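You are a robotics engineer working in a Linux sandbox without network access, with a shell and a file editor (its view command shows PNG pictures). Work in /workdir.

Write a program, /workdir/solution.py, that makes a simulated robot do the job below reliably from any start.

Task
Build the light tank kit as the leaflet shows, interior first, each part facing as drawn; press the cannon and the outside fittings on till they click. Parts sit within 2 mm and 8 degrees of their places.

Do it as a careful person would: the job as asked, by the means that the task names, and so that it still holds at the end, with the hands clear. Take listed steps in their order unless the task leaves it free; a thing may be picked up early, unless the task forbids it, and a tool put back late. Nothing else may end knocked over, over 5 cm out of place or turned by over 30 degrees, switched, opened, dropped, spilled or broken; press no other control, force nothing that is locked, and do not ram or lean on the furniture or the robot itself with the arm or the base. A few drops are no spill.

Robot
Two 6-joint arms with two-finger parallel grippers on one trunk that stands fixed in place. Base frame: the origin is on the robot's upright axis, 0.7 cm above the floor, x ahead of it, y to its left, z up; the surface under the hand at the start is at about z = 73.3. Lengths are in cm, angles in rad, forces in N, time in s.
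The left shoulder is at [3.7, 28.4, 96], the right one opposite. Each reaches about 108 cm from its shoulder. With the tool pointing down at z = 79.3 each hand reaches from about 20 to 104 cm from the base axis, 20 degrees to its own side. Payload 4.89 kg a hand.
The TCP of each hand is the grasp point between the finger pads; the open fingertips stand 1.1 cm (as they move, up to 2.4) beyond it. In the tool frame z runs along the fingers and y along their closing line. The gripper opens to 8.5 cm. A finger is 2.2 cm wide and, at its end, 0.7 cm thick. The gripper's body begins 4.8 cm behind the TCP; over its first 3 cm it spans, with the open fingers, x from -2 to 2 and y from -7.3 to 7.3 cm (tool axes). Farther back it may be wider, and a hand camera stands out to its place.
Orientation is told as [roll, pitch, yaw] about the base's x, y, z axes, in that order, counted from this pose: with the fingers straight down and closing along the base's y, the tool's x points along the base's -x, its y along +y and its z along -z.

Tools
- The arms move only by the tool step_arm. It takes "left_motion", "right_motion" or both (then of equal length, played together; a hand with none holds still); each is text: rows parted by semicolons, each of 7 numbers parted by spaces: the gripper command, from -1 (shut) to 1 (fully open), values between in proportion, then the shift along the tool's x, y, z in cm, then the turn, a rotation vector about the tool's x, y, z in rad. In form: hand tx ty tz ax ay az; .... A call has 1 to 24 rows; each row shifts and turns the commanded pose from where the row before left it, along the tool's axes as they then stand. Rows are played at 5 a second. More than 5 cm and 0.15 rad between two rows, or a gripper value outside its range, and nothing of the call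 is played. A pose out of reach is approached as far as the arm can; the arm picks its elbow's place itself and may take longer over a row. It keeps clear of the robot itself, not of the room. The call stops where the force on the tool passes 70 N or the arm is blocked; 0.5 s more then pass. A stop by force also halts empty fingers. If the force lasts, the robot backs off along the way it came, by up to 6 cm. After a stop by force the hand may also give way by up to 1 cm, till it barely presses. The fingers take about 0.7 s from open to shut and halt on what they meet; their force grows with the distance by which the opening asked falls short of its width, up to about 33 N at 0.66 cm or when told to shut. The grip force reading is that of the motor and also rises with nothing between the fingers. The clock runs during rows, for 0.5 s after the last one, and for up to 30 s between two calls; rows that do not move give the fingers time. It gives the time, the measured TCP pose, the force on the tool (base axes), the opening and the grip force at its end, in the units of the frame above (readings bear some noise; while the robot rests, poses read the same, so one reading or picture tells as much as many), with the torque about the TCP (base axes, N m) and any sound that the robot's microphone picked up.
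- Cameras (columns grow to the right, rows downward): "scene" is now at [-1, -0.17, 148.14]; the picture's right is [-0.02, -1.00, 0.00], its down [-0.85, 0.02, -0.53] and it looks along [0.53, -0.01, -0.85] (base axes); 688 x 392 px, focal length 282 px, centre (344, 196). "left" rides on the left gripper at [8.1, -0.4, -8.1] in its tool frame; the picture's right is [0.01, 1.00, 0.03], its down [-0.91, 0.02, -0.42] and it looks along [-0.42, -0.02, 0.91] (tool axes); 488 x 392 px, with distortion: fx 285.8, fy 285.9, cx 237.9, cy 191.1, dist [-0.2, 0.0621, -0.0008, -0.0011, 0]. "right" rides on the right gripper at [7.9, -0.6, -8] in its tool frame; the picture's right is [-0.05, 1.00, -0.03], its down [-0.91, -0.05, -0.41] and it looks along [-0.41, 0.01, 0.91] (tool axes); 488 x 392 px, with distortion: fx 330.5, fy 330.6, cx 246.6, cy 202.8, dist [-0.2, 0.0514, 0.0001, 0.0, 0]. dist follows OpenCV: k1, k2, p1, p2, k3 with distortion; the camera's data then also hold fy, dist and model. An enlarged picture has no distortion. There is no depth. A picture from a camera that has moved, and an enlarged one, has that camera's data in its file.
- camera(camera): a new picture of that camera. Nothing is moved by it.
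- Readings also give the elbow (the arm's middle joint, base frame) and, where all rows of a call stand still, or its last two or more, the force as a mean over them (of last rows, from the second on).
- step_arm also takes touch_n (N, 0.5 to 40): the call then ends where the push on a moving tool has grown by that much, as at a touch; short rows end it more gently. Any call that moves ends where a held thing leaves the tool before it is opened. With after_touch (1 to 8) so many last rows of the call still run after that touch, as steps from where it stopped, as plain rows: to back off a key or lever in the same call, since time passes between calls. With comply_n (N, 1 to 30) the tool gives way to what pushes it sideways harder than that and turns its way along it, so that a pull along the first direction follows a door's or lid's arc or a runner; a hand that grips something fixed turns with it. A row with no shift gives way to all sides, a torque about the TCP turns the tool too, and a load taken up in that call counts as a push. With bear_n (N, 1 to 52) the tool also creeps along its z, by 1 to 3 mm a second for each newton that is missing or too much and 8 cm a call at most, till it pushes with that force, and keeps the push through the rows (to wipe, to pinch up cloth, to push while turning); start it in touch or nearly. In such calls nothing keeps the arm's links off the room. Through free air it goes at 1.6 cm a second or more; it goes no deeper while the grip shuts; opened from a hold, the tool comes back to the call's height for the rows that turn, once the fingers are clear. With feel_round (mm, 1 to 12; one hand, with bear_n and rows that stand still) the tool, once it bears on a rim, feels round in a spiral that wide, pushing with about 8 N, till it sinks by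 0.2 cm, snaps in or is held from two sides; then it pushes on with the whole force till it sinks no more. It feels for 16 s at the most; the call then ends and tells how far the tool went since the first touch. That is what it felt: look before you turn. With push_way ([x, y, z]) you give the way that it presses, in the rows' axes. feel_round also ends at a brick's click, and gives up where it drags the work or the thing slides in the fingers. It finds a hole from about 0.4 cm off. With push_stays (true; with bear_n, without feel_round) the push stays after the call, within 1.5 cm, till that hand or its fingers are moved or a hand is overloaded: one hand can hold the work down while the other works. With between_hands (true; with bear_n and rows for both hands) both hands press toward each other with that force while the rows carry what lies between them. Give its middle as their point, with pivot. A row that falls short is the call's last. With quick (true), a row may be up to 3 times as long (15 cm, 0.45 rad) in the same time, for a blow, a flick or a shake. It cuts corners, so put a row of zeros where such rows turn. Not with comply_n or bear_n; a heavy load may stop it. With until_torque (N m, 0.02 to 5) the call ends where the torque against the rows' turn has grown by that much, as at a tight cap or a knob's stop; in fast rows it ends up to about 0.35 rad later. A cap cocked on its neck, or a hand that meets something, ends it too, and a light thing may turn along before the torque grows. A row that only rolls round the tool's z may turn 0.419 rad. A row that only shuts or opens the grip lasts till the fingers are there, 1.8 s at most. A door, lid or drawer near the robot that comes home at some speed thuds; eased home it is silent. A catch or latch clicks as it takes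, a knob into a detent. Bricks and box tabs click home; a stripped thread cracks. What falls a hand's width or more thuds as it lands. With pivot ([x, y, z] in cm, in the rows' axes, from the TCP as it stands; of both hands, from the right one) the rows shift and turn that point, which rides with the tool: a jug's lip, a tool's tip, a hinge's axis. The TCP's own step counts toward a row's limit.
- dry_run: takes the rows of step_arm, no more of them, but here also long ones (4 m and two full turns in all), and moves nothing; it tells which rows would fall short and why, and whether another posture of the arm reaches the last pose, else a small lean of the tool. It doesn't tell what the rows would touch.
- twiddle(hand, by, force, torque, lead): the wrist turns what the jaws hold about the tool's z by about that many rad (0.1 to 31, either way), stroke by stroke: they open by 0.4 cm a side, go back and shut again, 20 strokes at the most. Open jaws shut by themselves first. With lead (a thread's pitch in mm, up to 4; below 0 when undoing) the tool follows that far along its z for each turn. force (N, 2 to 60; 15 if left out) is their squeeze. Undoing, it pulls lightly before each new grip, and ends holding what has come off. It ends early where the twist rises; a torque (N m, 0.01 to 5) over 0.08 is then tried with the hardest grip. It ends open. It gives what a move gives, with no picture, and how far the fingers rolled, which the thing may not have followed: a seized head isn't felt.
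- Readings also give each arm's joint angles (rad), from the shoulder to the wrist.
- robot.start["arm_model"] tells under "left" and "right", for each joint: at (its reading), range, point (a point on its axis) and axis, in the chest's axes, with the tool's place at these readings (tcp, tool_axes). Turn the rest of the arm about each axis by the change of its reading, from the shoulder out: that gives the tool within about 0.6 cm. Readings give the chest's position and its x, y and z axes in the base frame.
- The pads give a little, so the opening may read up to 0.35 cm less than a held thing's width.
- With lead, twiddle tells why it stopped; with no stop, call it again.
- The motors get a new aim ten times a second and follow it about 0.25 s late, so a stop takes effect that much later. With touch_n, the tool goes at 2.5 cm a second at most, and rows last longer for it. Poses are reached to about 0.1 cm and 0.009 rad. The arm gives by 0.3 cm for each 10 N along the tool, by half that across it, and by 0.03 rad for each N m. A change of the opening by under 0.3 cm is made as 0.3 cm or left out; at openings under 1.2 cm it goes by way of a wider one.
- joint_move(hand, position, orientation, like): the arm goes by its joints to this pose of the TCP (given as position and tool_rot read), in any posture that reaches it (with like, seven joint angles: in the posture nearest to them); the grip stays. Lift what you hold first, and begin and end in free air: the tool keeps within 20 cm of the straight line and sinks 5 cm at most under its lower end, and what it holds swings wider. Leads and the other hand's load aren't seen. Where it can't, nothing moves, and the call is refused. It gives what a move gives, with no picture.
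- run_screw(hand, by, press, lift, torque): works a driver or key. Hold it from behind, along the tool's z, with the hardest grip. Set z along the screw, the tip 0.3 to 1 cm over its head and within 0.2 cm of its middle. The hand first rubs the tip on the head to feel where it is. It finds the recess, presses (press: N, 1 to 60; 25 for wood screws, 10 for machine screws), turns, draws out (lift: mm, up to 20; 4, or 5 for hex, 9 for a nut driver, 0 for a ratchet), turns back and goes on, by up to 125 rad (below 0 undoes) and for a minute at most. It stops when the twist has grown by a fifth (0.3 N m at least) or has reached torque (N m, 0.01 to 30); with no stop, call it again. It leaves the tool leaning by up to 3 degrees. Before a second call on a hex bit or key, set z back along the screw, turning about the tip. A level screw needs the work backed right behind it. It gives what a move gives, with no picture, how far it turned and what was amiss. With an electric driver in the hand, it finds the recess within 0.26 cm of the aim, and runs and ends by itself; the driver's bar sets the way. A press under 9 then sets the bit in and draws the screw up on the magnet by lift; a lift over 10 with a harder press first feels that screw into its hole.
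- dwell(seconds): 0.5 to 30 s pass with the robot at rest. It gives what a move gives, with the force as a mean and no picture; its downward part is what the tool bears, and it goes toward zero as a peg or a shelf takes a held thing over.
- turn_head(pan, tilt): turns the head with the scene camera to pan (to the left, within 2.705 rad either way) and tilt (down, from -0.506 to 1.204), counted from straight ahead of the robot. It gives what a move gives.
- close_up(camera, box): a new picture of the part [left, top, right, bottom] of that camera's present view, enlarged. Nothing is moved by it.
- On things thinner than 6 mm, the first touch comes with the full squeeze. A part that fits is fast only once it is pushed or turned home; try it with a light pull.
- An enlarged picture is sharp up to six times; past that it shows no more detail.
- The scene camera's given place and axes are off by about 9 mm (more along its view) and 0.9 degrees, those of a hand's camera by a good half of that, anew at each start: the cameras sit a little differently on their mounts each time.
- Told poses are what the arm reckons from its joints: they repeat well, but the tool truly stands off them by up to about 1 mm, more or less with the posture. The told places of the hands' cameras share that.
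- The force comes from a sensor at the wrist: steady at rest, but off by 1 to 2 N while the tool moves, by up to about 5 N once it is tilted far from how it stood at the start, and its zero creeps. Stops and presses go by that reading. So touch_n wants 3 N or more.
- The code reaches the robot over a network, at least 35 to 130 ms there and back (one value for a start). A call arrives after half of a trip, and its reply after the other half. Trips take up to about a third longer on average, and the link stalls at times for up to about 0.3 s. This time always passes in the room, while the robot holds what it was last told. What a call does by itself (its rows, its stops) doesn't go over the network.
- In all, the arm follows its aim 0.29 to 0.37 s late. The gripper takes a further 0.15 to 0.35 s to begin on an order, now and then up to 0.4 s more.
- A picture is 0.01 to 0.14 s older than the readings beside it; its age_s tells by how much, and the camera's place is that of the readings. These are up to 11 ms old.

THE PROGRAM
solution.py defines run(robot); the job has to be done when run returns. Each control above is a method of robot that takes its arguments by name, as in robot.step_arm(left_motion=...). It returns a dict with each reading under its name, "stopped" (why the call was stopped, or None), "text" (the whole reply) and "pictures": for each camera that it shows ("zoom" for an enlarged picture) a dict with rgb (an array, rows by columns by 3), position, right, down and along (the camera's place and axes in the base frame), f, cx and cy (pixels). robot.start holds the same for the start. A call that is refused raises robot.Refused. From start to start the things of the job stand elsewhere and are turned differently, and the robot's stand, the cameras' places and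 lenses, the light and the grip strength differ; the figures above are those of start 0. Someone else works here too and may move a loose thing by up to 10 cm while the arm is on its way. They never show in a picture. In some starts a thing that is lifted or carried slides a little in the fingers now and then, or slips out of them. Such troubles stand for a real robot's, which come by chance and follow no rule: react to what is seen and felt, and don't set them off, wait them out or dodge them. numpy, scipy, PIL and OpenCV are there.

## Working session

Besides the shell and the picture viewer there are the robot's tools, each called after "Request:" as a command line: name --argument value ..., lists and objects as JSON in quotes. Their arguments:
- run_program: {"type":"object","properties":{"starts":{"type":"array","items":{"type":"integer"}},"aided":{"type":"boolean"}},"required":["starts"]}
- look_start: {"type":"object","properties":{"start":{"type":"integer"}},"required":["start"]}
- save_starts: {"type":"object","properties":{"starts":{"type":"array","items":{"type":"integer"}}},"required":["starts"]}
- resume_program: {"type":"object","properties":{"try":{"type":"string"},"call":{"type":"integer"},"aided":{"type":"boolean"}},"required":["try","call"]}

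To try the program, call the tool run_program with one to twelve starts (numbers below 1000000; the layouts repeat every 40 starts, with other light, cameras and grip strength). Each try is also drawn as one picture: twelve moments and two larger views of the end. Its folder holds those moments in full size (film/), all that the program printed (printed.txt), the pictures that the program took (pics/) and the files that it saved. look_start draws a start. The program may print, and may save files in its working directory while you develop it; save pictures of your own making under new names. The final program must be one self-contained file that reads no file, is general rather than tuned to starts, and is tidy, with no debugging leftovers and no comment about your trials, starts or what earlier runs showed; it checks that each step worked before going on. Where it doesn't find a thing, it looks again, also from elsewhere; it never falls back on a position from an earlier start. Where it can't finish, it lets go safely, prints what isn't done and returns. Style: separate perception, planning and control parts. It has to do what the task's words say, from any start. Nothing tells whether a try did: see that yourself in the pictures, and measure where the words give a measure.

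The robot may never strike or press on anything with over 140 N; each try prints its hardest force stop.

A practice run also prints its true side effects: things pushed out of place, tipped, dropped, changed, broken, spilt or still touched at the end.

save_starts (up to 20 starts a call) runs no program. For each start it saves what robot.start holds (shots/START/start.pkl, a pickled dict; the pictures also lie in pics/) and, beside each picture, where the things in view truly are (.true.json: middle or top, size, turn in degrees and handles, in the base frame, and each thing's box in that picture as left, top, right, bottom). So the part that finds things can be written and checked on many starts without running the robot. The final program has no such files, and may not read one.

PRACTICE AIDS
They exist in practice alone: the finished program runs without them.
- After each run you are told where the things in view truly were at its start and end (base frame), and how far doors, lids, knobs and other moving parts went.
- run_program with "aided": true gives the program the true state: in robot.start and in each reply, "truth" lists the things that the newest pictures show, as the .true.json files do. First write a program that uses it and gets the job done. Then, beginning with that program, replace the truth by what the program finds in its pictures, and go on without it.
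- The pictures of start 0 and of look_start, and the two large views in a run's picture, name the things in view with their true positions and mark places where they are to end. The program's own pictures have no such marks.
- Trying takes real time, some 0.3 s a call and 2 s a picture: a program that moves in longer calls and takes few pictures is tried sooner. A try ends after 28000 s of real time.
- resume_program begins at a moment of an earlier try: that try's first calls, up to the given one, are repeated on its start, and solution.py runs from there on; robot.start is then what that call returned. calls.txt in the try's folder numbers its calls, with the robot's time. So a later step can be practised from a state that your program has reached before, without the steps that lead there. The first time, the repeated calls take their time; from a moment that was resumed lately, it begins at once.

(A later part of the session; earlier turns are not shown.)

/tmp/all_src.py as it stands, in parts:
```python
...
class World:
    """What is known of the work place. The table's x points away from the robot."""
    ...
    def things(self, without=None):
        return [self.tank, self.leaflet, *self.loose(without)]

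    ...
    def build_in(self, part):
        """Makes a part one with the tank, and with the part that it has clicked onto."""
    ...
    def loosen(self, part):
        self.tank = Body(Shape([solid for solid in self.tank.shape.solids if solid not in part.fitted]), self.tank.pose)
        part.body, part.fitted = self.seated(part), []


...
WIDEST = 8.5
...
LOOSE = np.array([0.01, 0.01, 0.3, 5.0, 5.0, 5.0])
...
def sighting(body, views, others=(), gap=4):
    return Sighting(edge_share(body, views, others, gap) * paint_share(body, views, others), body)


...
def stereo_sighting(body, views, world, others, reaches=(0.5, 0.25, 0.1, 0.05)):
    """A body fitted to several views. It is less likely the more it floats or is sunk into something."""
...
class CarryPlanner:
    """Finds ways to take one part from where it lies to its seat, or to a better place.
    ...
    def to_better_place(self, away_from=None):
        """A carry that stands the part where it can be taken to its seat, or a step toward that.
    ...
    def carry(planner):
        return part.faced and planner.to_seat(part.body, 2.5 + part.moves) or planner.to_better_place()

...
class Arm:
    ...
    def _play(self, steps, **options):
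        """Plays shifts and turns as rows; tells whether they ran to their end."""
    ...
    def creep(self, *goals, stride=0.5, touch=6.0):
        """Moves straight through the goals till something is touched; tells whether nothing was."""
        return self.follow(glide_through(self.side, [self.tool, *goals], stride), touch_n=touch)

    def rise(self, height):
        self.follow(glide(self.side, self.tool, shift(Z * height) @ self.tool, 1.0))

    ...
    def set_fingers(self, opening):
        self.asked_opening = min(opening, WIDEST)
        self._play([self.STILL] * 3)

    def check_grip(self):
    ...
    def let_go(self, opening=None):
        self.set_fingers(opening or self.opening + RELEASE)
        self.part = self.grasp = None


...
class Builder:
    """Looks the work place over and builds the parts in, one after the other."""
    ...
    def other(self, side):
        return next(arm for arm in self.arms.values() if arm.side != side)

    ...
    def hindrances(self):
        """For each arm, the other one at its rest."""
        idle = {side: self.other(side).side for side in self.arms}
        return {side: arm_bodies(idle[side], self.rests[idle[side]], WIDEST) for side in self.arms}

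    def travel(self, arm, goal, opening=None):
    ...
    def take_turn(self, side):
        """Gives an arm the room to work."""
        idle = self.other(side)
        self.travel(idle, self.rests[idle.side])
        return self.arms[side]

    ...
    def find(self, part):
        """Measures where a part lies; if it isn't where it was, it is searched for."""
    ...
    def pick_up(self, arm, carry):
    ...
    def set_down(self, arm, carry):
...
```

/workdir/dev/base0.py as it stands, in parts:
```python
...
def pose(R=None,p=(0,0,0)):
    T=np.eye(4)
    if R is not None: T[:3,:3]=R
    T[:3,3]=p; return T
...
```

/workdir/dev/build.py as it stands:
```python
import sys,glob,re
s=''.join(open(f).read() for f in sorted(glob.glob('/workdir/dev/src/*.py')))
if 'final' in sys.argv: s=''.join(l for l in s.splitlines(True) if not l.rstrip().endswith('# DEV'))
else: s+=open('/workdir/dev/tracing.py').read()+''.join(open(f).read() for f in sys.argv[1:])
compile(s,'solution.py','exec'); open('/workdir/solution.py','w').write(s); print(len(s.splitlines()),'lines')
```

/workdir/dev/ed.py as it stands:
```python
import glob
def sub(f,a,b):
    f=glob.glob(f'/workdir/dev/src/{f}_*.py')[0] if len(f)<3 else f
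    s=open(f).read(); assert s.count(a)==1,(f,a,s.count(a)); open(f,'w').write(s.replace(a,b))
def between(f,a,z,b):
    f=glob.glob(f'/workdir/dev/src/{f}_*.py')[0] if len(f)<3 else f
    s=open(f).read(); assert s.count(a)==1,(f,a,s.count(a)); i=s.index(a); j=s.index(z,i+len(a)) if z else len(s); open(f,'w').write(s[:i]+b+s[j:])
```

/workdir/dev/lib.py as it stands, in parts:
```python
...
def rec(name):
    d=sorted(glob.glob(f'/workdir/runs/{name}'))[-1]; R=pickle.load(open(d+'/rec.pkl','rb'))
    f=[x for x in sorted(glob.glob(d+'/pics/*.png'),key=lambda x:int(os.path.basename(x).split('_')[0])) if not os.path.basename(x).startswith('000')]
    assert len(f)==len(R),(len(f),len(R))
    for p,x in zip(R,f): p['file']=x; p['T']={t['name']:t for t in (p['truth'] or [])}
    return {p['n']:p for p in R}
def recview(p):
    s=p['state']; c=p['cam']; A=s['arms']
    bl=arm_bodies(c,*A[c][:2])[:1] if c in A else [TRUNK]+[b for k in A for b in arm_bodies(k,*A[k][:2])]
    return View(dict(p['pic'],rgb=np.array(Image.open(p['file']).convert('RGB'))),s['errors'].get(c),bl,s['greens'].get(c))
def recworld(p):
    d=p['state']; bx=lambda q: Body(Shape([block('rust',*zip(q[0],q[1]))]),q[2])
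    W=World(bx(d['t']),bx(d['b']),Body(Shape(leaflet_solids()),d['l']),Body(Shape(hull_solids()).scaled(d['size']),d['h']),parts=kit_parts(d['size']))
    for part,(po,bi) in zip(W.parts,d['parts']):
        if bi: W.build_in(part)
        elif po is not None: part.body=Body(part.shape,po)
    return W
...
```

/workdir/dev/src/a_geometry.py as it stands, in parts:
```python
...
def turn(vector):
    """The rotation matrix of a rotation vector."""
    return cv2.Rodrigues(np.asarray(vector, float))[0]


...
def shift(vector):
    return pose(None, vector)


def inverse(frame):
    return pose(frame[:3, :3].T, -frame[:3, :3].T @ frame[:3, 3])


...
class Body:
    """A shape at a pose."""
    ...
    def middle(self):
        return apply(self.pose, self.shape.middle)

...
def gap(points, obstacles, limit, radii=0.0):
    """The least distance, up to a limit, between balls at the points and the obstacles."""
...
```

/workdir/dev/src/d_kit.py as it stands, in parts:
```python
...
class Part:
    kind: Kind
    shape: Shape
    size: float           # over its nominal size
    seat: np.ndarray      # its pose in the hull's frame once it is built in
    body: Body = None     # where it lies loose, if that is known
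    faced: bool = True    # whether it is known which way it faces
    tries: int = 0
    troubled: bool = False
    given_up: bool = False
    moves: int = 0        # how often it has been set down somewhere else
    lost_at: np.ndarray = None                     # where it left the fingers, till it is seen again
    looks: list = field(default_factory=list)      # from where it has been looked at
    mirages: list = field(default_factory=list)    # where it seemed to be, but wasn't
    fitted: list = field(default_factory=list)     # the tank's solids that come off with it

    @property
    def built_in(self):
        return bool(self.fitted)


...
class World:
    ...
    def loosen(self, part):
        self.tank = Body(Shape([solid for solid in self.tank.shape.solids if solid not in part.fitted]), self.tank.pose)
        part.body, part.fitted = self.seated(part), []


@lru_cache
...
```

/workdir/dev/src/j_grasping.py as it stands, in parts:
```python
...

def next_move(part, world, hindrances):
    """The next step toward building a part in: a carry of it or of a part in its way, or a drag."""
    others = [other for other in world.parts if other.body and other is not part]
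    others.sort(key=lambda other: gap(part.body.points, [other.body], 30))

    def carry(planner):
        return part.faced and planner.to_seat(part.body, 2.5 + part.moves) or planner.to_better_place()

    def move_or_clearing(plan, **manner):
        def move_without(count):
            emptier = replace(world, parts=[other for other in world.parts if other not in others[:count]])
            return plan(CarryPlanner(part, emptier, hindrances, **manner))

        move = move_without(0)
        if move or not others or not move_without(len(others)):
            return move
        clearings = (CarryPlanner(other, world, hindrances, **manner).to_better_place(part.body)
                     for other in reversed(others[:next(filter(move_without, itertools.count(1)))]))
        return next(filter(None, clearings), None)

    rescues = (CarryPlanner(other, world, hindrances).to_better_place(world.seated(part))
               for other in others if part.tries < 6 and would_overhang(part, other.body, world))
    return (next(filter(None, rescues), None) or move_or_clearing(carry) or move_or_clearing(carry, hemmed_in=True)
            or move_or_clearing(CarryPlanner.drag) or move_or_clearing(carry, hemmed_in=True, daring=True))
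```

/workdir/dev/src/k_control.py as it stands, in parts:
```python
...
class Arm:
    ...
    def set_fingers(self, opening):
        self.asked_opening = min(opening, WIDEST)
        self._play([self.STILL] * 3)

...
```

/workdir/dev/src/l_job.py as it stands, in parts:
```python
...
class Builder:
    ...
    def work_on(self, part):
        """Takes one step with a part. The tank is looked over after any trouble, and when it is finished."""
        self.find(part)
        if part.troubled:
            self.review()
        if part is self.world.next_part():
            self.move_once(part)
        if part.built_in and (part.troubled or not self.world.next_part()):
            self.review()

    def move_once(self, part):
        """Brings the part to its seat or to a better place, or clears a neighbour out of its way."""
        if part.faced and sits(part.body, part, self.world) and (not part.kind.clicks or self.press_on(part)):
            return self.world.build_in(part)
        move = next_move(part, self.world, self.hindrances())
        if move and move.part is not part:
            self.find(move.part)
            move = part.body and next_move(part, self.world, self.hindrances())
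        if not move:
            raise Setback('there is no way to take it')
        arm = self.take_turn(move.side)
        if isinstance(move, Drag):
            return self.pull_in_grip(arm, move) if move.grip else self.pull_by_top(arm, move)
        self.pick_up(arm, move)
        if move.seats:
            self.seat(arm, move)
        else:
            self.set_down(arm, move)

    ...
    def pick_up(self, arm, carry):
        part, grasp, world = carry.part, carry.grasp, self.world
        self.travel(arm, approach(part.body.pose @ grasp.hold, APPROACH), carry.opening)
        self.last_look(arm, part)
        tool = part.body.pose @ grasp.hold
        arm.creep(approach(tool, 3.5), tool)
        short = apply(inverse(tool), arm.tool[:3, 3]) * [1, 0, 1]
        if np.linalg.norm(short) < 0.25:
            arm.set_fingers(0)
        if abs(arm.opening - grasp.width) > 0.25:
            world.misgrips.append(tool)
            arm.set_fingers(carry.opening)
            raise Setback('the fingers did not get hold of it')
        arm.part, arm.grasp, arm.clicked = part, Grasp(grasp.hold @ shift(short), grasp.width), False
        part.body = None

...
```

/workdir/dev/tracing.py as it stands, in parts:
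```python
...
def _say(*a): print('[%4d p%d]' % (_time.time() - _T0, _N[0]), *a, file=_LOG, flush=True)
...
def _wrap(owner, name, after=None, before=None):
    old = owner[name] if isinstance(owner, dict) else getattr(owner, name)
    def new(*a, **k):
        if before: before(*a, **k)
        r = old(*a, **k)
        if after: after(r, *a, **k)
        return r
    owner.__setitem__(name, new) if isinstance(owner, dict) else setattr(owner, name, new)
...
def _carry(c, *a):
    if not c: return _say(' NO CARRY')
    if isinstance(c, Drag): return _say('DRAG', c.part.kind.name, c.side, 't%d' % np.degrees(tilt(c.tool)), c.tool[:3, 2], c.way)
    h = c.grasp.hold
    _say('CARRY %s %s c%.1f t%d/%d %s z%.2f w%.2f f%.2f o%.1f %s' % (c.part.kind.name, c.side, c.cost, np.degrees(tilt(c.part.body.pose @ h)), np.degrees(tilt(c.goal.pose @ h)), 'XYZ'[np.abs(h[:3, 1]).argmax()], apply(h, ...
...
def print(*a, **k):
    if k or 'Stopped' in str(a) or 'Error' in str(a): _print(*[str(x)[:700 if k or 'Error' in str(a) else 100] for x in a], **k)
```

```bash
cd /workdir; cat > solution.py <<'E'
def run(robot):
    s=robot.start
    print({k:v for k,v in s.items() if k.startswith('right') or k in('stopped','heard','clock')})
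    robot.camera(camera='right')
E
grep -n -A8 "def exhaust_deck_solids" dev/src/c_shapes.py; grep -h "CARRY exhaust" runs/0[346]*/trace.txt | cut -d']' -f2 | awk '{print $6,$7,$8,$10,$12}' | sort | uniq -c | sort -rn | head; grep -h -B3 "passed\|70 N\|over 70" runs/0[2346]*/trace.txt | cut -c1-200 | tail -20
```

```text
92:def exhaust_deck_solids():
93-    plate = wedge('green', [(-2.65, 1.2), (-2.15, 1.8), (2.65, 1.8), (2.65, 1.2)], 4.7)
94-    spoke = block('steel', 1.7, 0.075, (1.8, 1.9))
95-    return [plate, *rails(2.65), block('green', (-2.65, -2.05), 3.5, (0, 1.2)),
96-            rod('black', 1.7, 1.8, 1.81, facets=36).at(x=0.25),
97-            *(spoke.moved(pose(turn(Z * k * np.pi / 6), (0.25, 0, 0))) for k in range(6)),
98-            *(rod('rust', 0.45, -1.45, 1.75, X).at(y=side * 3.2, z=2.1) for side in SIDES)]
99-
100-
      6 t0/0 X z0.92 f0.00 SEAT
      6 t0/0 X z0.89 f0.00 SEAT
      5 t0/0 X z0.95 f0.00 SEAT
      4 t0/0 X z0.94 f0.00 SEAT
      4 t0/0 X z0.90 f0.00 SEAT
      4 t0/0 X z0.82 f0.00 SEAT
      3 t0/0 X z0.86 f0.00 SEAT
      3 t0/0 X z0.84 f0.00 SEAT
      3 t0/0 X z0.79 f0.00 SEAT
      2 t60/30 X z0.91 f0.00 MOVE
[1725 p124]       left push   [52.03 -1.12 85.88] [-1.8, 0.2, 54.5] 2.52
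[1731 p124]       left push   [52.05 -1.15 85.89] [-2.9, 4.6, 29.8] 2.52
[1740 p124]       left bear3   [51.96 -1.18 85.91] [1.0, -0.1, 3.3] 2.52
[1746 p124]       left push stopped in row 2 (left hand): passed its limit at 70 N (the readings are   [51.93 -1.08 85.83] [0.4, -0.8, 0.2] 3.36
```

Request:
resume_program --try "061_start280" --call 212

```text
start 280: the program ran to its end; ended at 477 s after 1 calls; force stops 1, the hardest at 70 N; side effects: tk rear deck is still touched; picture: runs/064_start280/film.png
truly, at the start (base frame, cm): tank lower hull middle [49.2, -0.6, 76.8], turned -86.0 degrees; model gearbox middle [50.2, 32.8, 75.9], turned -84.0 degrees; model seat middle [30.0, 13.0, 76.1], turned -64.0 degrees; shell bin middle [59.2, -27.7, 76.0], turned -26.0 degrees; model engine middle [57.5, -17.7, 76.0], turned 92.0 degrees; model radiator middle [51.7, 37.8, 76.0], turned 35.0 degrees; model fuel cell middle [34.3, 2.2, 75.9], turned 118.0 degrees; tank nose deck middle [39.3, 35.1, 75.4], turned -107.0 degrees; tank turret deck middle [48.4, -23.5, 75.4], turned 162.0 degrees; tank grille deck middle [43.6, 24.1, 75.1], turned -109.0 degrees; tank exhaust deck middle [42.9, -33.9, 75.5], turned 167.0 degrees; tank turret middle [33.3, -18.0, 75.9], turned 131.0 degrees; model cannon middle [34.5, 24.3, 75.1], turned 84.0 degrees; tank cupola middle [69.3, 34.2, 74.1], turned -116.0 degrees; model searchlight middle [50.6, -40.0, 74.4], turned -2.0 degrees; round tank hatch middle [38.2, 19.3, 74.8], turned 12.0 degrees
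truly, at the end (base frame, cm): tank lower hull middle [49.2, -0.6, 76.8], turned -86.0 degrees; model gearbox middle [49.8, -9.4, 77.6], turned -86.0 degrees; model engine middle [49.0, 3.6, 77.7], turned 94.0 degrees; model radiator middle [48.7, 7.3, 77.7], turned -87.0 degrees; model fuel cell middle [48.6, 9.4, 77.6], turned 94.0 degrees; tank nose deck middle [49.8, -9.0, 80.0], turned -86.0 degrees; tank turret deck middle [49.4, -2.8, 80.0], turned -86.0 degrees; tank grille deck middle [43.6, 24.1, 75.1], turned -109.0 degrees; tank exhaust deck middle [43.2, -33.9, 75.6], turned 166.0 degrees; tank turret middle [33.3, -18.0, 75.9], turned 131.0 degrees; model cannon middle [34.5, 24.3, 75.1], turned 84.0 degrees; tank cupola middle [69.3, 34.2, 74.1], turned -116.0 degrees; model searchlight middle [50.6, -40.0, 74.4], turned -2.0 degrees; round tank hatch middle [38.2, 19.3, 74.8], turned 12.0 degrees; model locker middle [52.4, 25.6, 75.0], turned 100.0 degrees; model fuel drum middle [31.4, -7.0, 75.1], turned -123.0 degrees
{'stopped': 'stopped in row 1 (right hand): the force on the tool passed its limit at 70 N (the readings are from after the stop); the commanded pose is now the measured one', 'clock': 476.8, 'right_position': [43.1, -33.9, 77.49], 'right_tool_rot': [0.012, 0.002, -1.81], 'right_contact_force': [0.7, -1.1, 5.1], 'right_mean force': [0.07, -0.36, 0.79], 'right_wrist_torque': [0.23, -0.22, -0.03], 'right_opening': 5.37, 'right_grasp_force': 56.5, 'right_joint angles': [-0.147, 0.223, 0.0, 2.503, 2.738, 1.569, 1.663], 'right_elbow': [15.4, -42.7, 137.4], "right joints allow a turn about the tool's z of": [1.396, -4.712]}
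```

```bash
cd /workdir/dev; cat > e28.py <<'E'
from ed import *
sub('k','''        self.asked_opening = min(opening, WIDEST)
        self._play([self.STILL] * 3)''','''        """Drives the fingers toward an opening; tells whether that went without a stop."""
        self.asked_opening = min(opening, WIDEST)
        return self._play([self.STILL] * 3)''')
sub('l','''        if np.linalg.norm(short) < 0.25:
            arm.set_fingers(0)
        if abs(arm.opening - grasp.width) > 0.25:
''','''        if not (np.linalg.norm(short) < 0.25 and arm.set_fingers(0) and abs(arm.opening - grasp.width) <= 0.25):
''')
sub('d','''        part.body, part.fitted = self.seated(part), []
''','''        part.body, part.fitted = self.seated(part), []
        part.lost_at = part.body.middle
''')
sub('d',"# where it left the fingers, till it is seen again","# where it left the fingers or its pegs, till it is seen again")
sub('j','''def next_move(part, world, hindrances):''','''def cover_of(part, world):
    """The topmost of the other loose parts that lie on the tank over a part's seat, or None."""
    seated = world.seated(part)
    covers = [other for other in world.parts if other.body and other is not part
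              and other.body.middle[2] > seated.middle[2] + 0.5 and gap(seated.skeleton, [other.body], 3.0) < 3.0]
    return max(covers, key=lambda other: other.body.middle[2], default=None)


def removal(part, world, hindrances):
    """A carry of a part to a free place, in the most cautious way that there is, or None."""
    carries = (CarryPlanner(part, world, hindrances, hemmed_in=need > 0, daring=need > 1).to_better_place()
               for need in range(3))
    return next(filter(None, carries), None)


def next_move(part, world, hindrances):''')
sub('l','''        self.find(part)
        if part.troubled:
''','''        if self.uncover(part):
            return
        self.find(part)
        if part.troubled:
''')
sub('l','''    def move_once(self, part):''','''    def uncover(self, part):
        """Takes away a loose part that lies over a part's seat; tells whether it did."""
        if not (cover := cover_of(part, self.world)):
            return False
        self.find(cover)
        if carry := cover is cover_of(part, self.world) and removal(cover, self.world, self.hindrances()):
            arm = self.take_turn(carry.side)
            self.pick_up(arm, carry)
            self.set_down(arm, carry)
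        return bool(carry)

    def move_once(self, part):''')
E
python e28.py; cat > x_cover.py <<'E'


_old_seat = Builder.seat; _DONE = set(); _old_next = World.next_part
def _seat(self, arm, carry):
    part, w = arm.part, self.world
    rng = np.random.default_rng(int(abs(w.tank.pose[0, 3]) * 1000))
    if part.kind.name in ('turret deck', 'exhaust deck') and part not in _DONE:
        _DONE.add(part); first = part.kind.name == 'turret deck'
        off = (-2.6, 0, 0.7) if first else (9.6 + rng.uniform(-1.5, 1), rng.uniform(-1, 1), 3.3)
        seat = inverse(w.tank.pose) @ carry.goal.pose @ pose(turn(Z * (0 if first else rng.uniform(-.3, .3))))
        tool = w.tank.pose @ shift(np.array(off) * part.size) @ seat @ arm.grasp.hold
        self.travel(arm, shift(3 * Z) @ tool); arm.creep(tool); arm.set_fingers(arm.opening + 1); arm.rise(5)
        _say('STAGED', part.kind.name)
        if first: arm.let_go(); return w.build_in(part)
        arm.set_fingers(0); arm.check_grip()
    _old_seat(self, arm, carry)
Builder.seat = _seat
World.next_part = lambda w: None if w.parts[9].built_in and all(p.built_in for p in w.parts[:9]) else _old_next(w)
E
python build.py x_cover.py
```

```text
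2845 lines
```

Request:
run_program --starts '[280,1007,1012]' --aided true

```text
start 280: the program ran to its end; ended at 1015 s after 439 calls; force stops 0; side effects: none; picture: runs/065_start280/film.png
truly, at the start (base frame, cm): tank lower hull middle [49.2, -0.6, 76.8], turned -86.0 degrees; model gearbox middle [50.2, 32.8, 75.9], turned -84.0 degrees; model seat middle [30.0, 13.0, 76.1], turned -64.0 degrees; shell bin middle [59.2, -27.7, 76.0], turned -26.0 degrees; model engine middle [57.5, -17.7, 76.0], turned 92.0 degrees; model radiator middle [51.7, 37.8, 76.0], turned 35.0 degrees; model fuel cell middle [34.3, 2.2, 75.9], turned 118.0 degrees; tank nose deck middle [39.3, 35.1, 75.4], turned -107.0 degrees; tank turret deck middle [48.4, -23.5, 75.4], turned 162.0 degrees; tank grille deck middle [43.6, 24.1, 75.1], turned -109.0 degrees; tank exhaust deck middle [42.9, -33.9, 75.5], turned 167.0 degrees; tank turret middle [33.3, -18.0, 75.9], turned 131.0 degrees; model cannon middle [34.5, 24.3, 75.1], turned 84.0 degrees; tank cupola middle [69.3, 34.2, 74.1], turned -116.0 degrees; model searchlight middle [50.6, -40.0, 74.4], turned -2.0 degrees; round tank hatch middle [38.2, 19.3, 74.8], turned 12.0 degrees
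truly, at the end (base frame, cm): tank lower hull middle [49.2, -0.6, 76.8], turned -86.0 degrees; model gearbox middle [49.8, -9.4, 77.6], turned -86.0 degrees; model radiator middle [48.7, 7.3, 77.7], turned -86.0 degrees; tank nose deck middle [49.8, -9.0, 80.0], turned -86.0 degrees; tank turret deck middle [49.4, -2.8, 80.0], turned -86.0 degrees; tank grille deck middle [49.0, 3.1, 79.7], turned -86.0 degrees; tank exhaust deck middle [48.7, 8.6, 80.1], turned -86.0 degrees; tank turret middle [33.3, -18.0, 75.9], turned 131.0 degrees; model cannon middle [34.5, 24.3, 75.1], turned 84.0 degrees; tank cupola middle [69.3, 34.2, 74.1], turned -116.0 degrees; model searchlight middle [50.6, -40.0, 74.4], turned -2.0 degrees; round tank hatch middle [38.2, 19.3, 74.8], turned 12.0 degrees; model locker middle [52.4, 25.6, 75.0], turned 100.0 degrees; model fuel drum middle [31.4, -7.0, 75.1], turned -123.0 degrees; model locker middle [35.8, -27.9, 75.0], turned 81.0 degrees; model fuel drum middle [65.7, -31.1, 74.2], turned 89.0 degrees

start 1007: the program ran to its end; ended at 812 s after 352 calls; force stops 0; side effects: none; picture: runs/065_start1007/film.png
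truly, at the start (base frame, cm): tank lower hull middle [50.4, 0.2, 77.5], turned -91.0 degrees; model gearbox middle [55.1, 27.3, 76.7], turned -19.0 degrees; model seat middle [31.6, 3.7, 76.9], turned 137.0 degrees; shell bin middle [47.7, -35.0, 76.8], turned 118.0 degrees; model engine middle [59.1, -25.0, 76.8], turned -67.0 degrees; model radiator middle [55.4, 31.2, 76.8], turned -104.0 degrees; model fuel cell middle [64.5, -44.0, 75.9], turned 94.0 degrees; tank nose deck middle [43.7, -49.5, 75.4], turned 6.0 degrees; tank turret deck middle [46.1, 27.6, 76.3], turned -89.0 degrees; tank grille deck middle [47.5, 20.7, 76.0], turned -88.0 degrees; tank exhaust deck middle [50.0, -25.0, 76.4], turned 100.0 degrees; tank turret middle [34.4, -27.2, 76.7], turned 11.0 degrees; model cannon middle [40.2, 17.7, 76.0], turned -94.0 degrees; tank cupola middle [32.7, 19.9, 75.9], turned 110.0 degrees; model searchlight middle [34.5, 25.7, 75.8], turned -148.0 degrees; round tank hatch middle [36.1, -37.7, 75.8], turned -167.0 degrees
truly, at the end (base frame, cm): tank lower hull middle [50.4, 0.2, 77.5], turned -91.0 degrees; model gearbox middle [50.3, -7.6, 78.2], turned -90.0 degrees; model seat middle [50.3, -4.6, 78.4], turned -90.0 degrees; model radiator middle [50.4, 7.2, 78.3], turned 90.0 degrees; tank nose deck middle [50.3, -7.2, 80.4], turned -91.0 degrees; tank turret deck middle [50.3, -1.7, 80.4], turned -90.0 degrees; tank grille deck middle [50.4, 3.5, 80.1], turned -91.0 degrees; tank exhaust deck middle [50.5, 8.4, 80.4], turned -91.0 degrees; tank turret middle [34.4, -27.2, 76.7], turned 11.0 degrees; model cannon middle [40.2, 17.7, 76.0], turned -94.0 degrees; tank cupola middle [32.7, 19.9, 75.9], turned 110.0 degrees; model searchlight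 middle [34.5, 25.7, 75.8], turned -148.0 degrees; round tank hatch middle [36.1, -37.7, 75.8], turned -167.0 degrees; model locker middle [56.4, 21.7, 75.9], turned -140.0 degrees; model fuel drum middle [33.5, -17.3, 76.0], turned 7.0 degrees; model locker middle [57.6, -35.9, 75.9], turned -178.0 degrees

start 1012: the program ran to its end; ended at 827 s after 348 calls; force stops 0; side effects: none; picture: runs/065_start1012/film.png
truly, at the start (base frame, cm): tank lower hull middle [55.3, -4.1, 77.8], turned 78.0 degrees; model gearbox middle [63.0, 21.8, 77.0], turned 89.0 degrees; model seat middle [37.5, 13.5, 77.2], turned 89.0 degrees; shell bin middle [53.5, -39.1, 77.1], turned 22.0 degrees; model engine middle [60.4, -27.1, 77.1], turned 41.0 degrees; model radiator middle [63.5, 27.8, 77.1], turned -69.0 degrees; model fuel cell middle [37.0, -13.6, 77.0], turned -38.0 degrees; tank nose deck middle [50.5, -50.5, 75.7], turned 89.0 degrees; tank turret deck middle [55.0, 23.4, 76.5], turned -105.0 degrees; tank grille deck middle [54.7, 14.2, 76.2], turned 96.0 degrees; tank exhaust deck middle [45.4, -30.5, 76.6], turned -81.0 degrees; tank turret middle [37.1, -24.1, 77.0], turned -90.0 degrees; model cannon middle [44.1, 16.5, 76.2], turned -84.0 degrees; tank cupola middle [40.8, 32.6, 76.1], turned 174.0 degrees; model searchlight middle [40.8, -45.3, 75.5], turned -90.0 degrees; round tank hatch middle [64.9, 14.9, 76.0], turned 57.0 degrees
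truly, at the end (base frame, cm): tank lower hull middle [55.3, -4.1, 77.8], turned 79.0 degrees; model gearbox middle [57.0, 4.1, 78.6], turned 79.0 degrees; model radiator middle [53.7, -11.6, 78.7], turned -101.0 degrees; tank nose deck middle [56.8, 3.8, 81.0], turned 79.0 degrees; tank turret deck middle [55.7, -2.0, 81.0], turned 78.0 degrees; tank grille deck middle [54.5, -7.6, 80.7], turned 79.0 degrees; tank exhaust deck middle [53.5, -12.9, 81.0], turned 79.0 degrees; tank turret middle [37.1, -24.1, 77.0], turned -90.0 degrees; model cannon middle [44.1, 16.5, 76.2], turned -84.0 degrees; tank cupola middle [40.8, 32.6, 76.1], turned 174.0 degrees; model searchlight middle [40.8, -45.3, 75.5], turned -90.0 degrees; round tank hatch middle [64.9, 14.9, 76.0], turned 57.0 degrees; model locker middle [62.7, 18.9, 76.1], turned 173.0 degrees; model fuel drum middle [39.3, -9.7, 76.2], turned -109.0 degrees; model locker middle [59.1, -53.3, 75.3], turned 145.0 degrees; model fuel drum middle [63.8, -40.9, 75.8], turned 29.0 degrees
```

```bash
cd /workdir/dev; for r in ../runs/065*; do echo $r; sed -n '/STAGED exhaust/,$p' $r/trace.txt | grep "CARRY\|SETBACK\|REVIEW\|BUILT\|STRAY\|Error" | cut -c1-130; done; python build.py final && python lint.py; rm -rf bak/src_l; cp -r src bak/src_l; cp ../solution.py final_l.py; md5sum ../solution.py; grep -n "DEV\|truth\|open(\|STAGED" ../solution.py
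```

```text
../runs/065_start1007
[ 488 p81] SETBACK it has slipped from the fingers
[ 555 p98]  STRAY exhaust deck 0.52 (array([52.2, -1.8, 82.2]), array([ 0.19, -0.4 ,  0.9 ]))
[ 580 p102]  REVIEW  [] nose dec 0.75;
[ 584 p102] CARRY exhaust deck right c6.5 t43/29 X z0.90 w4.89 f0.00 o1.1 MOVE [ 51.09 -21.04  76.36]
[ 623 p107]  REVIEW LOOSE ['turret deck'] nose dec 0.66; turret d 0.16;
[ 651 p111]  STRAY turret deck 0.73 (array([50.2,  0.7, 80.9]), array([-0.01,  0.  ,  1.  ]))
[ 656 p111] CARRY turret deck right c4.0 t0/0 X z1.26 w5.36 f0.45 o1.1 SEAT
[ 693 p115] BUILT turret deck rss281/350
[ 708 p119]  REVIEW  [] nose dec 0.62; turret d 0.70;
[ 710 p119] CARRY exhaust deck right c2.7 t0/0 X z0.59 w4.89 f0.22 o1.1 SEAT
[ 737 p123] BUILT exhaust deck rss281/350
[ 747 p125]  REVIEW  [] nose dec 0.67; turret d 0.78; exhaust  0.73;
[ 761 p127] CARRY grille deck left c4.1 t0/0 X z1.26 w4.80 f0.56 o1.1 SEAT
[ 791 p131] BUILT grille deck rss283/350
[ 796 p133]  REVIEW  [] nose dec 0.68; turret d 0.81; exhaust  0.74; grille d 0.77;
../runs/065_start1012
[ 536 p101] SETBACK it has slipped from the fingers
[ 619 p118]  STRAY exhaust deck 0.52 (array([55.4, -4.1, 83.2]), array([-0.03, -0.11,  0.99]))
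[ 648 p122]  REVIEW  [] nose dec 0.77;
[ 650 p122] CARRY exhaust deck right c2.2 t6/0 X z0.87 w5.34 f0.00 o1.1 SEAT
[ 679 p126] BUILT exhaust deck rss284/337
[ 684 p128]  REVIEW LOOSE ['turret deck'] nose dec 0.75; turret d 0.14; exhaust  0.72;
[ 719 p132]  STRAY turret deck 0.72 (array([55.1, -4.5, 81.3]), array([-0.02, -0.12,  0.99]))
[ 722 p132] CARRY turret deck right c4.4 t6/0 X z1.41 w5.85 f0.45 o1.1 SEAT
[ 761 p136] BUILT turret deck rss267/338
[ 780 p138] CARRY grille deck left c4.1 t0/0 X z1.41 w5.24 f0.45 o1.1 SEAT
[ 813 p142] BUILT grille deck rss269/338
[ 823 p144]  REVIEW  [] nose dec 0.69; turret d 0.74; exhaust  0.71; grille d 0.75;
../runs/065_start280
[ 693 p135] SETBACK it has slipped from the fingers
[ 768 p152]  STRAY exhaust deck 0.64 (array([49.8, -1.9, 82. ]), array([-0.  , -0.01,  1.  ]))
[ 792 p156]  REVIEW  [] nose dec 0.63; turret d 0.40;
[ 794 p156] CARRY exhaust deck left c2.1 t0/0 X z0.92 w5.55 f0.00 o1.1 SEAT
[ 826 p160] BUILT exhaust deck rss349/349
[ 834 p162]  REVIEW  [] nose dec 0.75; turret d 0.69; exhaust  0.68;
[ 854 p164] CARRY grille deck left c3.9 t0/0 X z1.48 w5.44 f0.45 o1.1 SEAT
[ 872 p165] SETBACK it has slipped from the fingers
[ 966 p182]  STRAY grille deck 0.58 (array([47.7,  8.2, 82. ]), array([-0.1 , -0.01,  1.  ]))
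[1001 p186]  REVIEW  [] nose dec 0.67; turret d 0.73;
[1009 p186] CARRY grille deck left c4.0 t5/0 X z1.48 w5.44 f0.45 o1.1 SEAT
[1041 p190] BUILT grille deck rss356/367
[1050 p192]  REVIEW  [] nose dec 0.74; turret d 0.68; exhaust  0.65; grille d 0.72;
2745 lines
undefined set() blank3 0 2745
25c1b43d88070bea84fa2bdabfb57fb3  ../solution.py
```

```bash
cd /workdir/dev; cat >> x_cover.py <<'E'
_old_review = Builder.review
def _review(self):
    _old_review(self); w = self.world
    if len(_DONE) == 2:
        _DONE.add(0)
        if w.parts[7].built_in: w.loosen(w.parts[7])
        _say('FORCED LOOSE', cover_of(w.parts[7], w) is w.parts[8])
Builder.review = _review
_wrap(_G, 'removal', lambda c, *a: (_say('UNCOVER'), _carry(c)))
E
python build.py x_cover.py
```

```text
2854 lines
```

Request:
run_program --starts '[1007,1012]' --aided true

```text
start 1007: the program ran to its end; ended at 894 s after 400 calls; force stops 0; side effects: none; picture: runs/066_start1007/film.png
truly, at the start (base frame, cm): tank lower hull middle [50.4, 0.2, 77.5], turned -91.0 degrees; model gearbox middle [55.1, 27.3, 76.7], turned -19.0 degrees; model seat middle [31.6, 3.7, 76.9], turned 137.0 degrees; shell bin middle [47.7, -35.0, 76.8], turned 118.0 degrees; model engine middle [59.1, -25.0, 76.8], turned -67.0 degrees; model radiator middle [55.4, 31.2, 76.8], turned -104.0 degrees; model fuel cell middle [64.5, -44.0, 75.9], turned 94.0 degrees; tank nose deck middle [43.7, -49.5, 75.4], turned 6.0 degrees; tank turret deck middle [46.1, 27.6, 76.3], turned -89.0 degrees; tank grille deck middle [47.5, 20.7, 76.0], turned -88.0 degrees; tank exhaust deck middle [50.0, -25.0, 76.4], turned 100.0 degrees; tank turret middle [34.4, -27.2, 76.7], turned 11.0 degrees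; model cannon middle [40.2, 17.7, 76.0], turned -94.0 degrees; tank cupola middle [32.7, 19.9, 75.9], turned 110.0 degrees; model searchlight middle [34.5, 25.7, 75.8], turned -148.0 degrees; round tank hatch middle [36.1, -37.7, 75.8], turned -167.0 degrees
truly, at the end (base frame, cm): tank lower hull middle [50.4, 0.2, 77.5], turned -91.0 degrees; model gearbox middle [50.3, -7.6, 78.2], turned -91.0 degrees; model seat middle [50.3, -4.6, 78.4], turned -91.0 degrees; shell bin middle [50.4, -0.9, 78.3], turned -91.0 degrees; model engine middle [50.4, 3.9, 78.3], turned 90.0 degrees; model radiator middle [50.5, 7.2, 78.3], turned 89.0 degrees; model fuel cell middle [50.5, 9.1, 78.2], turned -91.0 degrees; tank nose deck middle [50.3, -7.2, 80.4], turned -91.0 degrees; tank turret deck middle [50.3, 0.7, 80.9], turned -91.0 degrees; tank grille deck middle [47.5, 20.7, 76.0], turned -88.0 degrees; tank exhaust deck middle [51.3, 0.4, 82.6], turned -100.0 degrees; tank turret middle [34.4, -27.2, 76.7], turned 11.0 degrees; model cannon middle [40.2, 17.7, 76.0], turned -94.0 degrees; tank cupola middle [32.7, 19.9, 75.9], turned 110.0 degrees; model searchlight middle [34.5, 25.7, 75.8], turned -148.0 degrees; round tank hatch middle [36.1, -37.7, 75.8], turned -167.0 degrees
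Stopped: dev picture limit.
Error     if _N[0] > _LIM[0]: raise RuntimeError('dev picture limit')
                        ^^^^^^^^^^^^^^^^^^^^^^^^^^^^^^^^^^^^^^^
RuntimeError: dev picture limit

start 1012: the program ran to its end; ended at 1062 s after 430 calls; force stops 0; side effects: none; picture: runs/066_start1012/film.png
truly, at the start (base frame, cm): tank lower hull middle [55.3, -4.1, 77.8], turned 78.0 degrees; model gearbox middle [63.0, 21.8, 77.0], turned 89.0 degrees; model seat middle [37.5, 13.5, 77.2], turned 89.0 degrees; shell bin middle [53.5, -39.1, 77.1], turned 22.0 degrees; model engine middle [60.4, -27.1, 77.1], turned 41.0 degrees; model radiator middle [63.5, 27.8, 77.1], turned -69.0 degrees; model fuel cell middle [37.0, -13.6, 77.0], turned -38.0 degrees; tank nose deck middle [50.5, -50.5, 75.7], turned 89.0 degrees; tank turret deck middle [55.0, 23.4, 76.5], turned -105.0 degrees; tank grille deck middle [54.7, 14.2, 76.2], turned 96.0 degrees; tank exhaust deck middle [45.4, -30.5, 76.6], turned -81.0 degrees; tank turret middle [37.1, -24.1, 77.0], turned -90.0 degrees; model cannon middle [44.1, 16.5, 76.2], turned -84.0 degrees; tank cupola middle [40.8, 32.6, 76.1], turned 174.0 degrees; model searchlight middle [40.8, -45.3, 75.5], turned -90.0 degrees; round tank hatch middle [64.9, 14.9, 76.0], turned 57.0 degrees
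truly, at the end (base frame, cm): tank lower hull middle [55.2, -4.1, 77.8], turned 78.0 degrees; model gearbox middle [57.0, 4.2, 78.6], turned 78.0 degrees; model radiator middle [53.7, -11.6, 78.7], turned -102.0 degrees; tank nose deck middle [56.9, 3.8, 81.0], turned 78.0 degrees; tank turret deck middle [55.7, -2.0, 81.0], turned 78.0 degrees; tank grille deck middle [54.5, -7.6, 80.7], turned 79.0 degrees; tank exhaust deck middle [53.5, -12.9, 81.0], turned 78.0 degrees; tank turret middle [37.1, -24.1, 77.0], turned -90.0 degrees; model cannon middle [44.1, 16.5, 76.2], turned -84.0 degrees; tank cupola middle [40.8, 32.6, 76.1], turned 174.0 degrees; model searchlight middle [40.8, -45.3, 75.5], turned -90.0 degrees; round tank hatch middle [64.9, 14.9, 76.0], turned 57.0 degrees; model locker middle [62.7, 18.9, 76.1], turned 173.0 degrees; model fuel drum middle [39.3, -9.7, 76.2], turned -109.0 degrees; model locker middle [59.1, -53.3, 75.3], turned 145.0 degrees; model fuel drum middle [63.8, -40.9, 75.8], turned 29.0 degrees
```

```bash
cd /workdir/dev; cp final_l.py ../solution.py; for r in ../runs/066*; do echo $r; sed -n '/STAGED exhaust/,$p' $r/trace.txt | grep "CARRY\|SETBACK\|REVIEW\|BUILT\|STRAY\|Error\|FORCED\|UNCOVER" | cut -c1-130; done
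```

```text
../runs/066_start1007
[ 569 p81] SETBACK it has slipped from the fingers
[ 652 p98]  STRAY exhaust deck 0.27 (array([51.3,  0.5, 82.2]), array([ 0.  ,  0.11, -0.99]))
[ 747 p126]  STRAY exhaust deck 0.31 (array([51.2,  0.4, 82. ]), array([-0.  , -0.01, -1.  ]))
[ 799 p130]  STRAY exhaust deck 0.24 (array([51.4,  0.6, 81.9]), array([-0.01, -0.08, -1.  ]))
[ 834 p132]  STRAY exhaust deck 0.24 (array([50.8,  0.2, 82.6]), array([-0.02, -0.26, -0.96]))
[ 959 p152] SETBACK the right arm has fallen short
../runs/066_start1012
[ 751 p126] SETBACK it has slipped from the fingers
[ 845 p143]  STRAY exhaust deck 0.54 (array([55.6, -4.9, 83.2]), array([-0.02, -0.12,  0.99]))
[ 878 p147]  REVIEW LOOSE ['turret deck'] nose dec 0.74; turret d 0.13;
[ 878 p147] FORCED LOOSE True
[ 932 p151]  STRAY exhaust deck 0.57 (array([55.6, -4.9, 83.2]), array([-0.02, -0.12,  0.99]))
[ 933 p151] UNCOVER
[ 933 p151] CARRY exhaust deck right c0.9 t7/0 X z0.41 w5.34 f0.00 o1.1 MOVE [ 51.79 -25.72  76.57]
[1010 p156]  STRAY turret deck 0.71 (array([55.2, -4.5, 81.3]), array([-0.02, -0.11,  0.99]))
[1013 p156] CARRY turret deck right c4.2 t6/0 X z1.41 w5.84 f0.45 o1.1 SEAT
[1053 p160] BUILT turret deck rss289/360
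[1068 p164]  REVIEW  [] nose dec 0.72; turret d 0.74;
[1069 p164] CARRY exhaust deck right c2.1 t0/0 X z0.87 w5.34 f0.00 o1.1 SEAT
[1094 p168] BUILT exhaust deck rss289/360
[1099 p170]  REVIEW  [] nose dec 0.72; turret d 0.74; exhaust  0.72;
[1117 p172] CARRY grille deck left c4.1 t0/0 X z1.41 w5.24 f0.45 o1.1 SEAT
[1150 p176] BUILT grille deck rss291/360
[1159 p178]  REVIEW  [] nose dec 0.68; turret d 0.73; exhaust  0.73; grille d 0.76;
```

```bash
cd /workdir/dev; grep -n -A12 "^def flips" src/g_finding.py | cut -d- -f2-; grep -n -A22 "^def stereo_sighting" src/g_finding.py | cut -d- -f2-; grep -n -A6 "^def overlap" src/*.py | cut -d- -f3-; sed -n 1,30p lib.py; sed -n 57,80p lib.py
```

```text
225:def flips(body, symmetry):
    """The body turned about each of its axes to where it may look much the same."""
    return [Body(body.shape, body.pose @ turned_about(body.shape.firm.middle, axis * np.pi))
            for axis in (X, Y, Z / symmetry) if body]


def overlap(body, other):
    """Whether two bodies take up much of the same room."""
    return any((a.distance((b.skeleton + b.middle) / 2, 0.1) < 0).mean() > 0.3
               for a, b in ((body, other), (other, body)))


def clash(body, other, views):
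205:def stereo_sighting(body, views, world, others, reaches=(0.5, 0.25, 0.1, 0.05)):
    """A body fitted to several views. It is less likely the more it floats or is sunk into something."""
    likeness, body = free = part_sighting(fit(body, views, others, reaches), views, others)
    if likeness > 0.25 and 0.97 < body.pose[2, 2] < 0.9999:
        righted = body.moved(turned_about(body.middle, turn_between(body.pose[:3, 2], Z)))
        righted = fit(righted, views, others, reaches[-3:], LEVEL)
        likeness, body = preferring(part_sighting(righted, views, others), free)
    firm = Body(body.shape.firm, body.pose)
    unfooted = np.clip(0, *(gap(each.skeleton, [world.table, *others], 1.0) for each in (body, firm)))
    for level in (world.level, world.table.pose[2, 3]):
        if abs(level - body.bottom) < 0.3 and firm.bottom - body.bottom < 0.1:
            body = slid_to(body, np.mean([view.eye for view in views], axis=0), level)
    return Sighting(likeness / (1 + (unfooted / 0.42) ** 4), body)


def part_sighting(body, views, others):
    """A sighting that favours parts that stand upright, the more so the fewer the views."""
    return Sighting(sighting(body, views, others).likeness * (1 - 0.15 / len(views) ** 2 * (not body.upright)), body)


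def flips(body, symmetry):
    """The body turned about each of its axes to where it may look much the same."""
    return [Body(body.shape, body.pose @ turned_about(body.shape.firm.middle, axis * np.pi))
src/g_finding.py:231:def overlap(body, other):
    """Whether two bodies take up much of the same room."""
    return any((a.distance((b.skeleton + b.middle) / 2, 0.1) < 0).mean() > 0.3
               for a, b in ((body, other), (other, body)))


def clash(body, other, views):
import re,sys
from util import *
def source(*pre): return ''.join(open(f).read() for f in sorted(glob.glob('/workdir/dev/src/*.py')) if not pre or os.path.basename(f)[0] in pre)
open('/tmp/all_src.py','w').write(source())
exec(compile(source(),'/tmp/all_src.py','exec'))
SCALES=np.load('/workdir/dev/scales.npy')*1.004
np.set_printoptions(suppress=True,precision=3,linewidth=170)
def draw(view,bodies,others=(),g=.7,k=1):
    im=np.ascontiguousarray(gam(view.rgb,g))
    if k!=1: im=cv2.resize(im,None,fx=k,fy=k,interpolation=cv2.INTER_CUBIC)
    for b in bodies:
        m=EdgeMatch(b,view,0.06,[o for o in others if o is not b],gap=4)
        for p,f in zip(m.pixels,m.found()):
            cv2.circle(im,tuple(np.round(((p+.5)*k-.5)*16).astype(int)),14,(0,255,0) if f>.5 else (255,0,255),-1,cv2.LINE_AA,4)
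    return im
def truepose(t,shape): 
    R=turn(Z*np.radians(t['yaw'])); return pose(R,np.array(t['centre'])-R@shape.middle)
NAMES={'hull':'tank lower hull','gearbox':'model gearbox','seat':'model seat','shell_bin':'shell bin','engine':'model engine','radiator':'model radiator','fuel_cell':'model fuel cell','nose_deck':'tank nose deck','turret_deck':'tank turret deck','grille_deck':'tank grille deck','exhaust_deck':'tank exhaust deck','turret':'tank turret','cannon':'model cannon','cupola':'tank cupola','searchlight':'model searchlight','hatch':'round tank hatch'}
MOS=(0,1,2,5,8,9,15,17,22,26,27,39)
def mosaic(st):
    L=loadrun(f'008_start{st}')['log']; w=[p for p in L if p['tag']=='wide'][0]; H,W=w['rgb'].shape[:2]
    big=cv2.resize(w['rgb'],None,fx=5,fy=5,interpolation=cv2.INTER_CUBIC); f,cx,cy=w['f']*5,w['cx']*5,w['cy']*5
    ref=big.copy()
    for p in L:
        if p['tag']!='tile': continue
        k=f/p['f']; M=np.array([[k,0,cx-.5-k*(p['cx']-.5)],[0,k,cy-.5-k*(p['cy']-.5)]])
        im=cv2.warpAffine(p['rgb'],M,(5*W,5*H),flags=cv2.INTER_CUBIC,borderMode=cv2.BORDER_REPLICATE); m=cv2.warpAffine(np.ones(p['rgb'].shape[:2],np.uint8),M,(5*W,5*H),flags=cv2.INTER_NEAREST)>0
        big[m]=np.clip(im[m]*(ref[m].mean(0)/im[m].mean(0)),0,255)
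    return dict(w,rgb=big,f=f,cx=cx,cy=cy),w,L[0]
TN={'gearbox':'model gearbox','seat':'model seat','shell bin':'shell bin','engine':'model engine','radiator':'model radiator','fuel cell':'model fuel cell','nose deck':'tank nose deck','turret deck':'tank turret deck','grille deck':'tank grille deck','exhaust deck':'tank exhaust deck','turret':'tank turret','cannon':'model cannon','cupola':'tank cupola','searchlight':'model searchlight','hatch':'round tank hatch','crate':'model locker','drum':'model fuel drum'}
def recworld(p):
    d=p['state']; bx=lambda q: Body(Shape([block('rust',*zip(q[0],q[1]))]),q[2])
    W=World(bx(d['t']),bx(d['b']),Body(Shape(leaflet_solids()),d['l']),Body(Shape(hull_solids()).scaled(d['size']),d['h']),parts=kit_parts(d['size']))
    for part,(po,bi) in zip(W.parts,d['parts']):
        if bi: W.build_in(part)
        elif po is not None: part.body=Body(part.shape,po)
    return W
def recpano(R,which=1):
    """which-th panorama of a run, as a View, and its wide picture record"""
    ns=[n for n,p in R.items() if 'panorama' in p['where'] and '_enlarged' not in p['where']]; n=ns[which]; p=R[n]; wide=recview(p); T=[]
    while n+1 in R and 'panorama' in R[n+1]['where'] and n+1 not in ns: n+=1; T.append(recview(R[n]))
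    rgb=cv2.resize(wide.rgb,None,fx=6,fy=6); centre=(wide.centre+.5)*6
    for piece in T:
        factor=wide.focal*6/piece.focal; M=np.column_stack([factor*np.eye(2),centre-.5-factor*piece.centre])
        inside=cv2.warpAffine(np.ones(piece.size[::-1],np.float32),M,rgb.shape[1::-1])>.999
        c=cv2.warpAffine(piece.rgb,M,rgb.shape[1::-1])[inside]; rgb[inside]=c*rgb[inside].mean(0)/c.mean(0)
    return View(dict(p['pic'],rgb=rgb,f=wide.focal*6,cx=centre[0],cy=centre[1]),p['state']['errors'].get('scene'),wide.blockers,wide.green),p,R[n+1]
```

```bash
cd /workdir/dev; cat > t83.py <<'E'
from lib import *
R=rec('066_start1007')
for ns in ((95,96,97,98),(123,124,125,126)):
    W=recworld(R[ns[-1]]); V=[recview(R[n]) for n in ns]; p=W.parts[8]; p.body=None
    t=R[98]['T']['tank exhaust deck']; h=R[98]['T']['tank lower hull']; print(t)
    Ro=turn(Z*np.radians(t['yaw'])); b=Body(p.shape,pose(Ro,np.array(t['centre'])-Ro@(p.shape.low+p.shape.high)/2))
    others=[W.board,*W.things()]
    s=stereo_sighting(b,V,W,others); print('true start',s.likeness,sighting(s.body,V,others).likeness,s.body.middle,s.body.pose[:3,2],gap(s.body.skeleton,others,2),gap(W.tank.points,[s.body],2))
E
python t83.py
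```

```text
{'name': 'tank exhaust deck', 'centre': [51.3, 0.4, 82.6], 'size': [4.9, 8.7, 2.4], 'yaw': -100.0, 'tilt': 0, 'foot_top_z': [81.5, 83.8]}
true start 0.16933866797948685 0.6136527404308435 [51.285  0.413 82.737] [0.001 0.001 1.   ] 0.5345431551031803 0.5650250101881893
{'name': 'tank exhaust deck', 'centre': [51.3, 0.4, 82.6], 'size': [4.9, 8.7, 2.4], 'yaw': -100.0, 'tilt': 0, 'foot_top_z': [81.5, 83.8]}
true start 0.1663606210418355 0.7287501079116451 [51.233  0.425 82.765] [0.002 0.003 1.   ] 0.5695029204835398 0.6171933468295654
```

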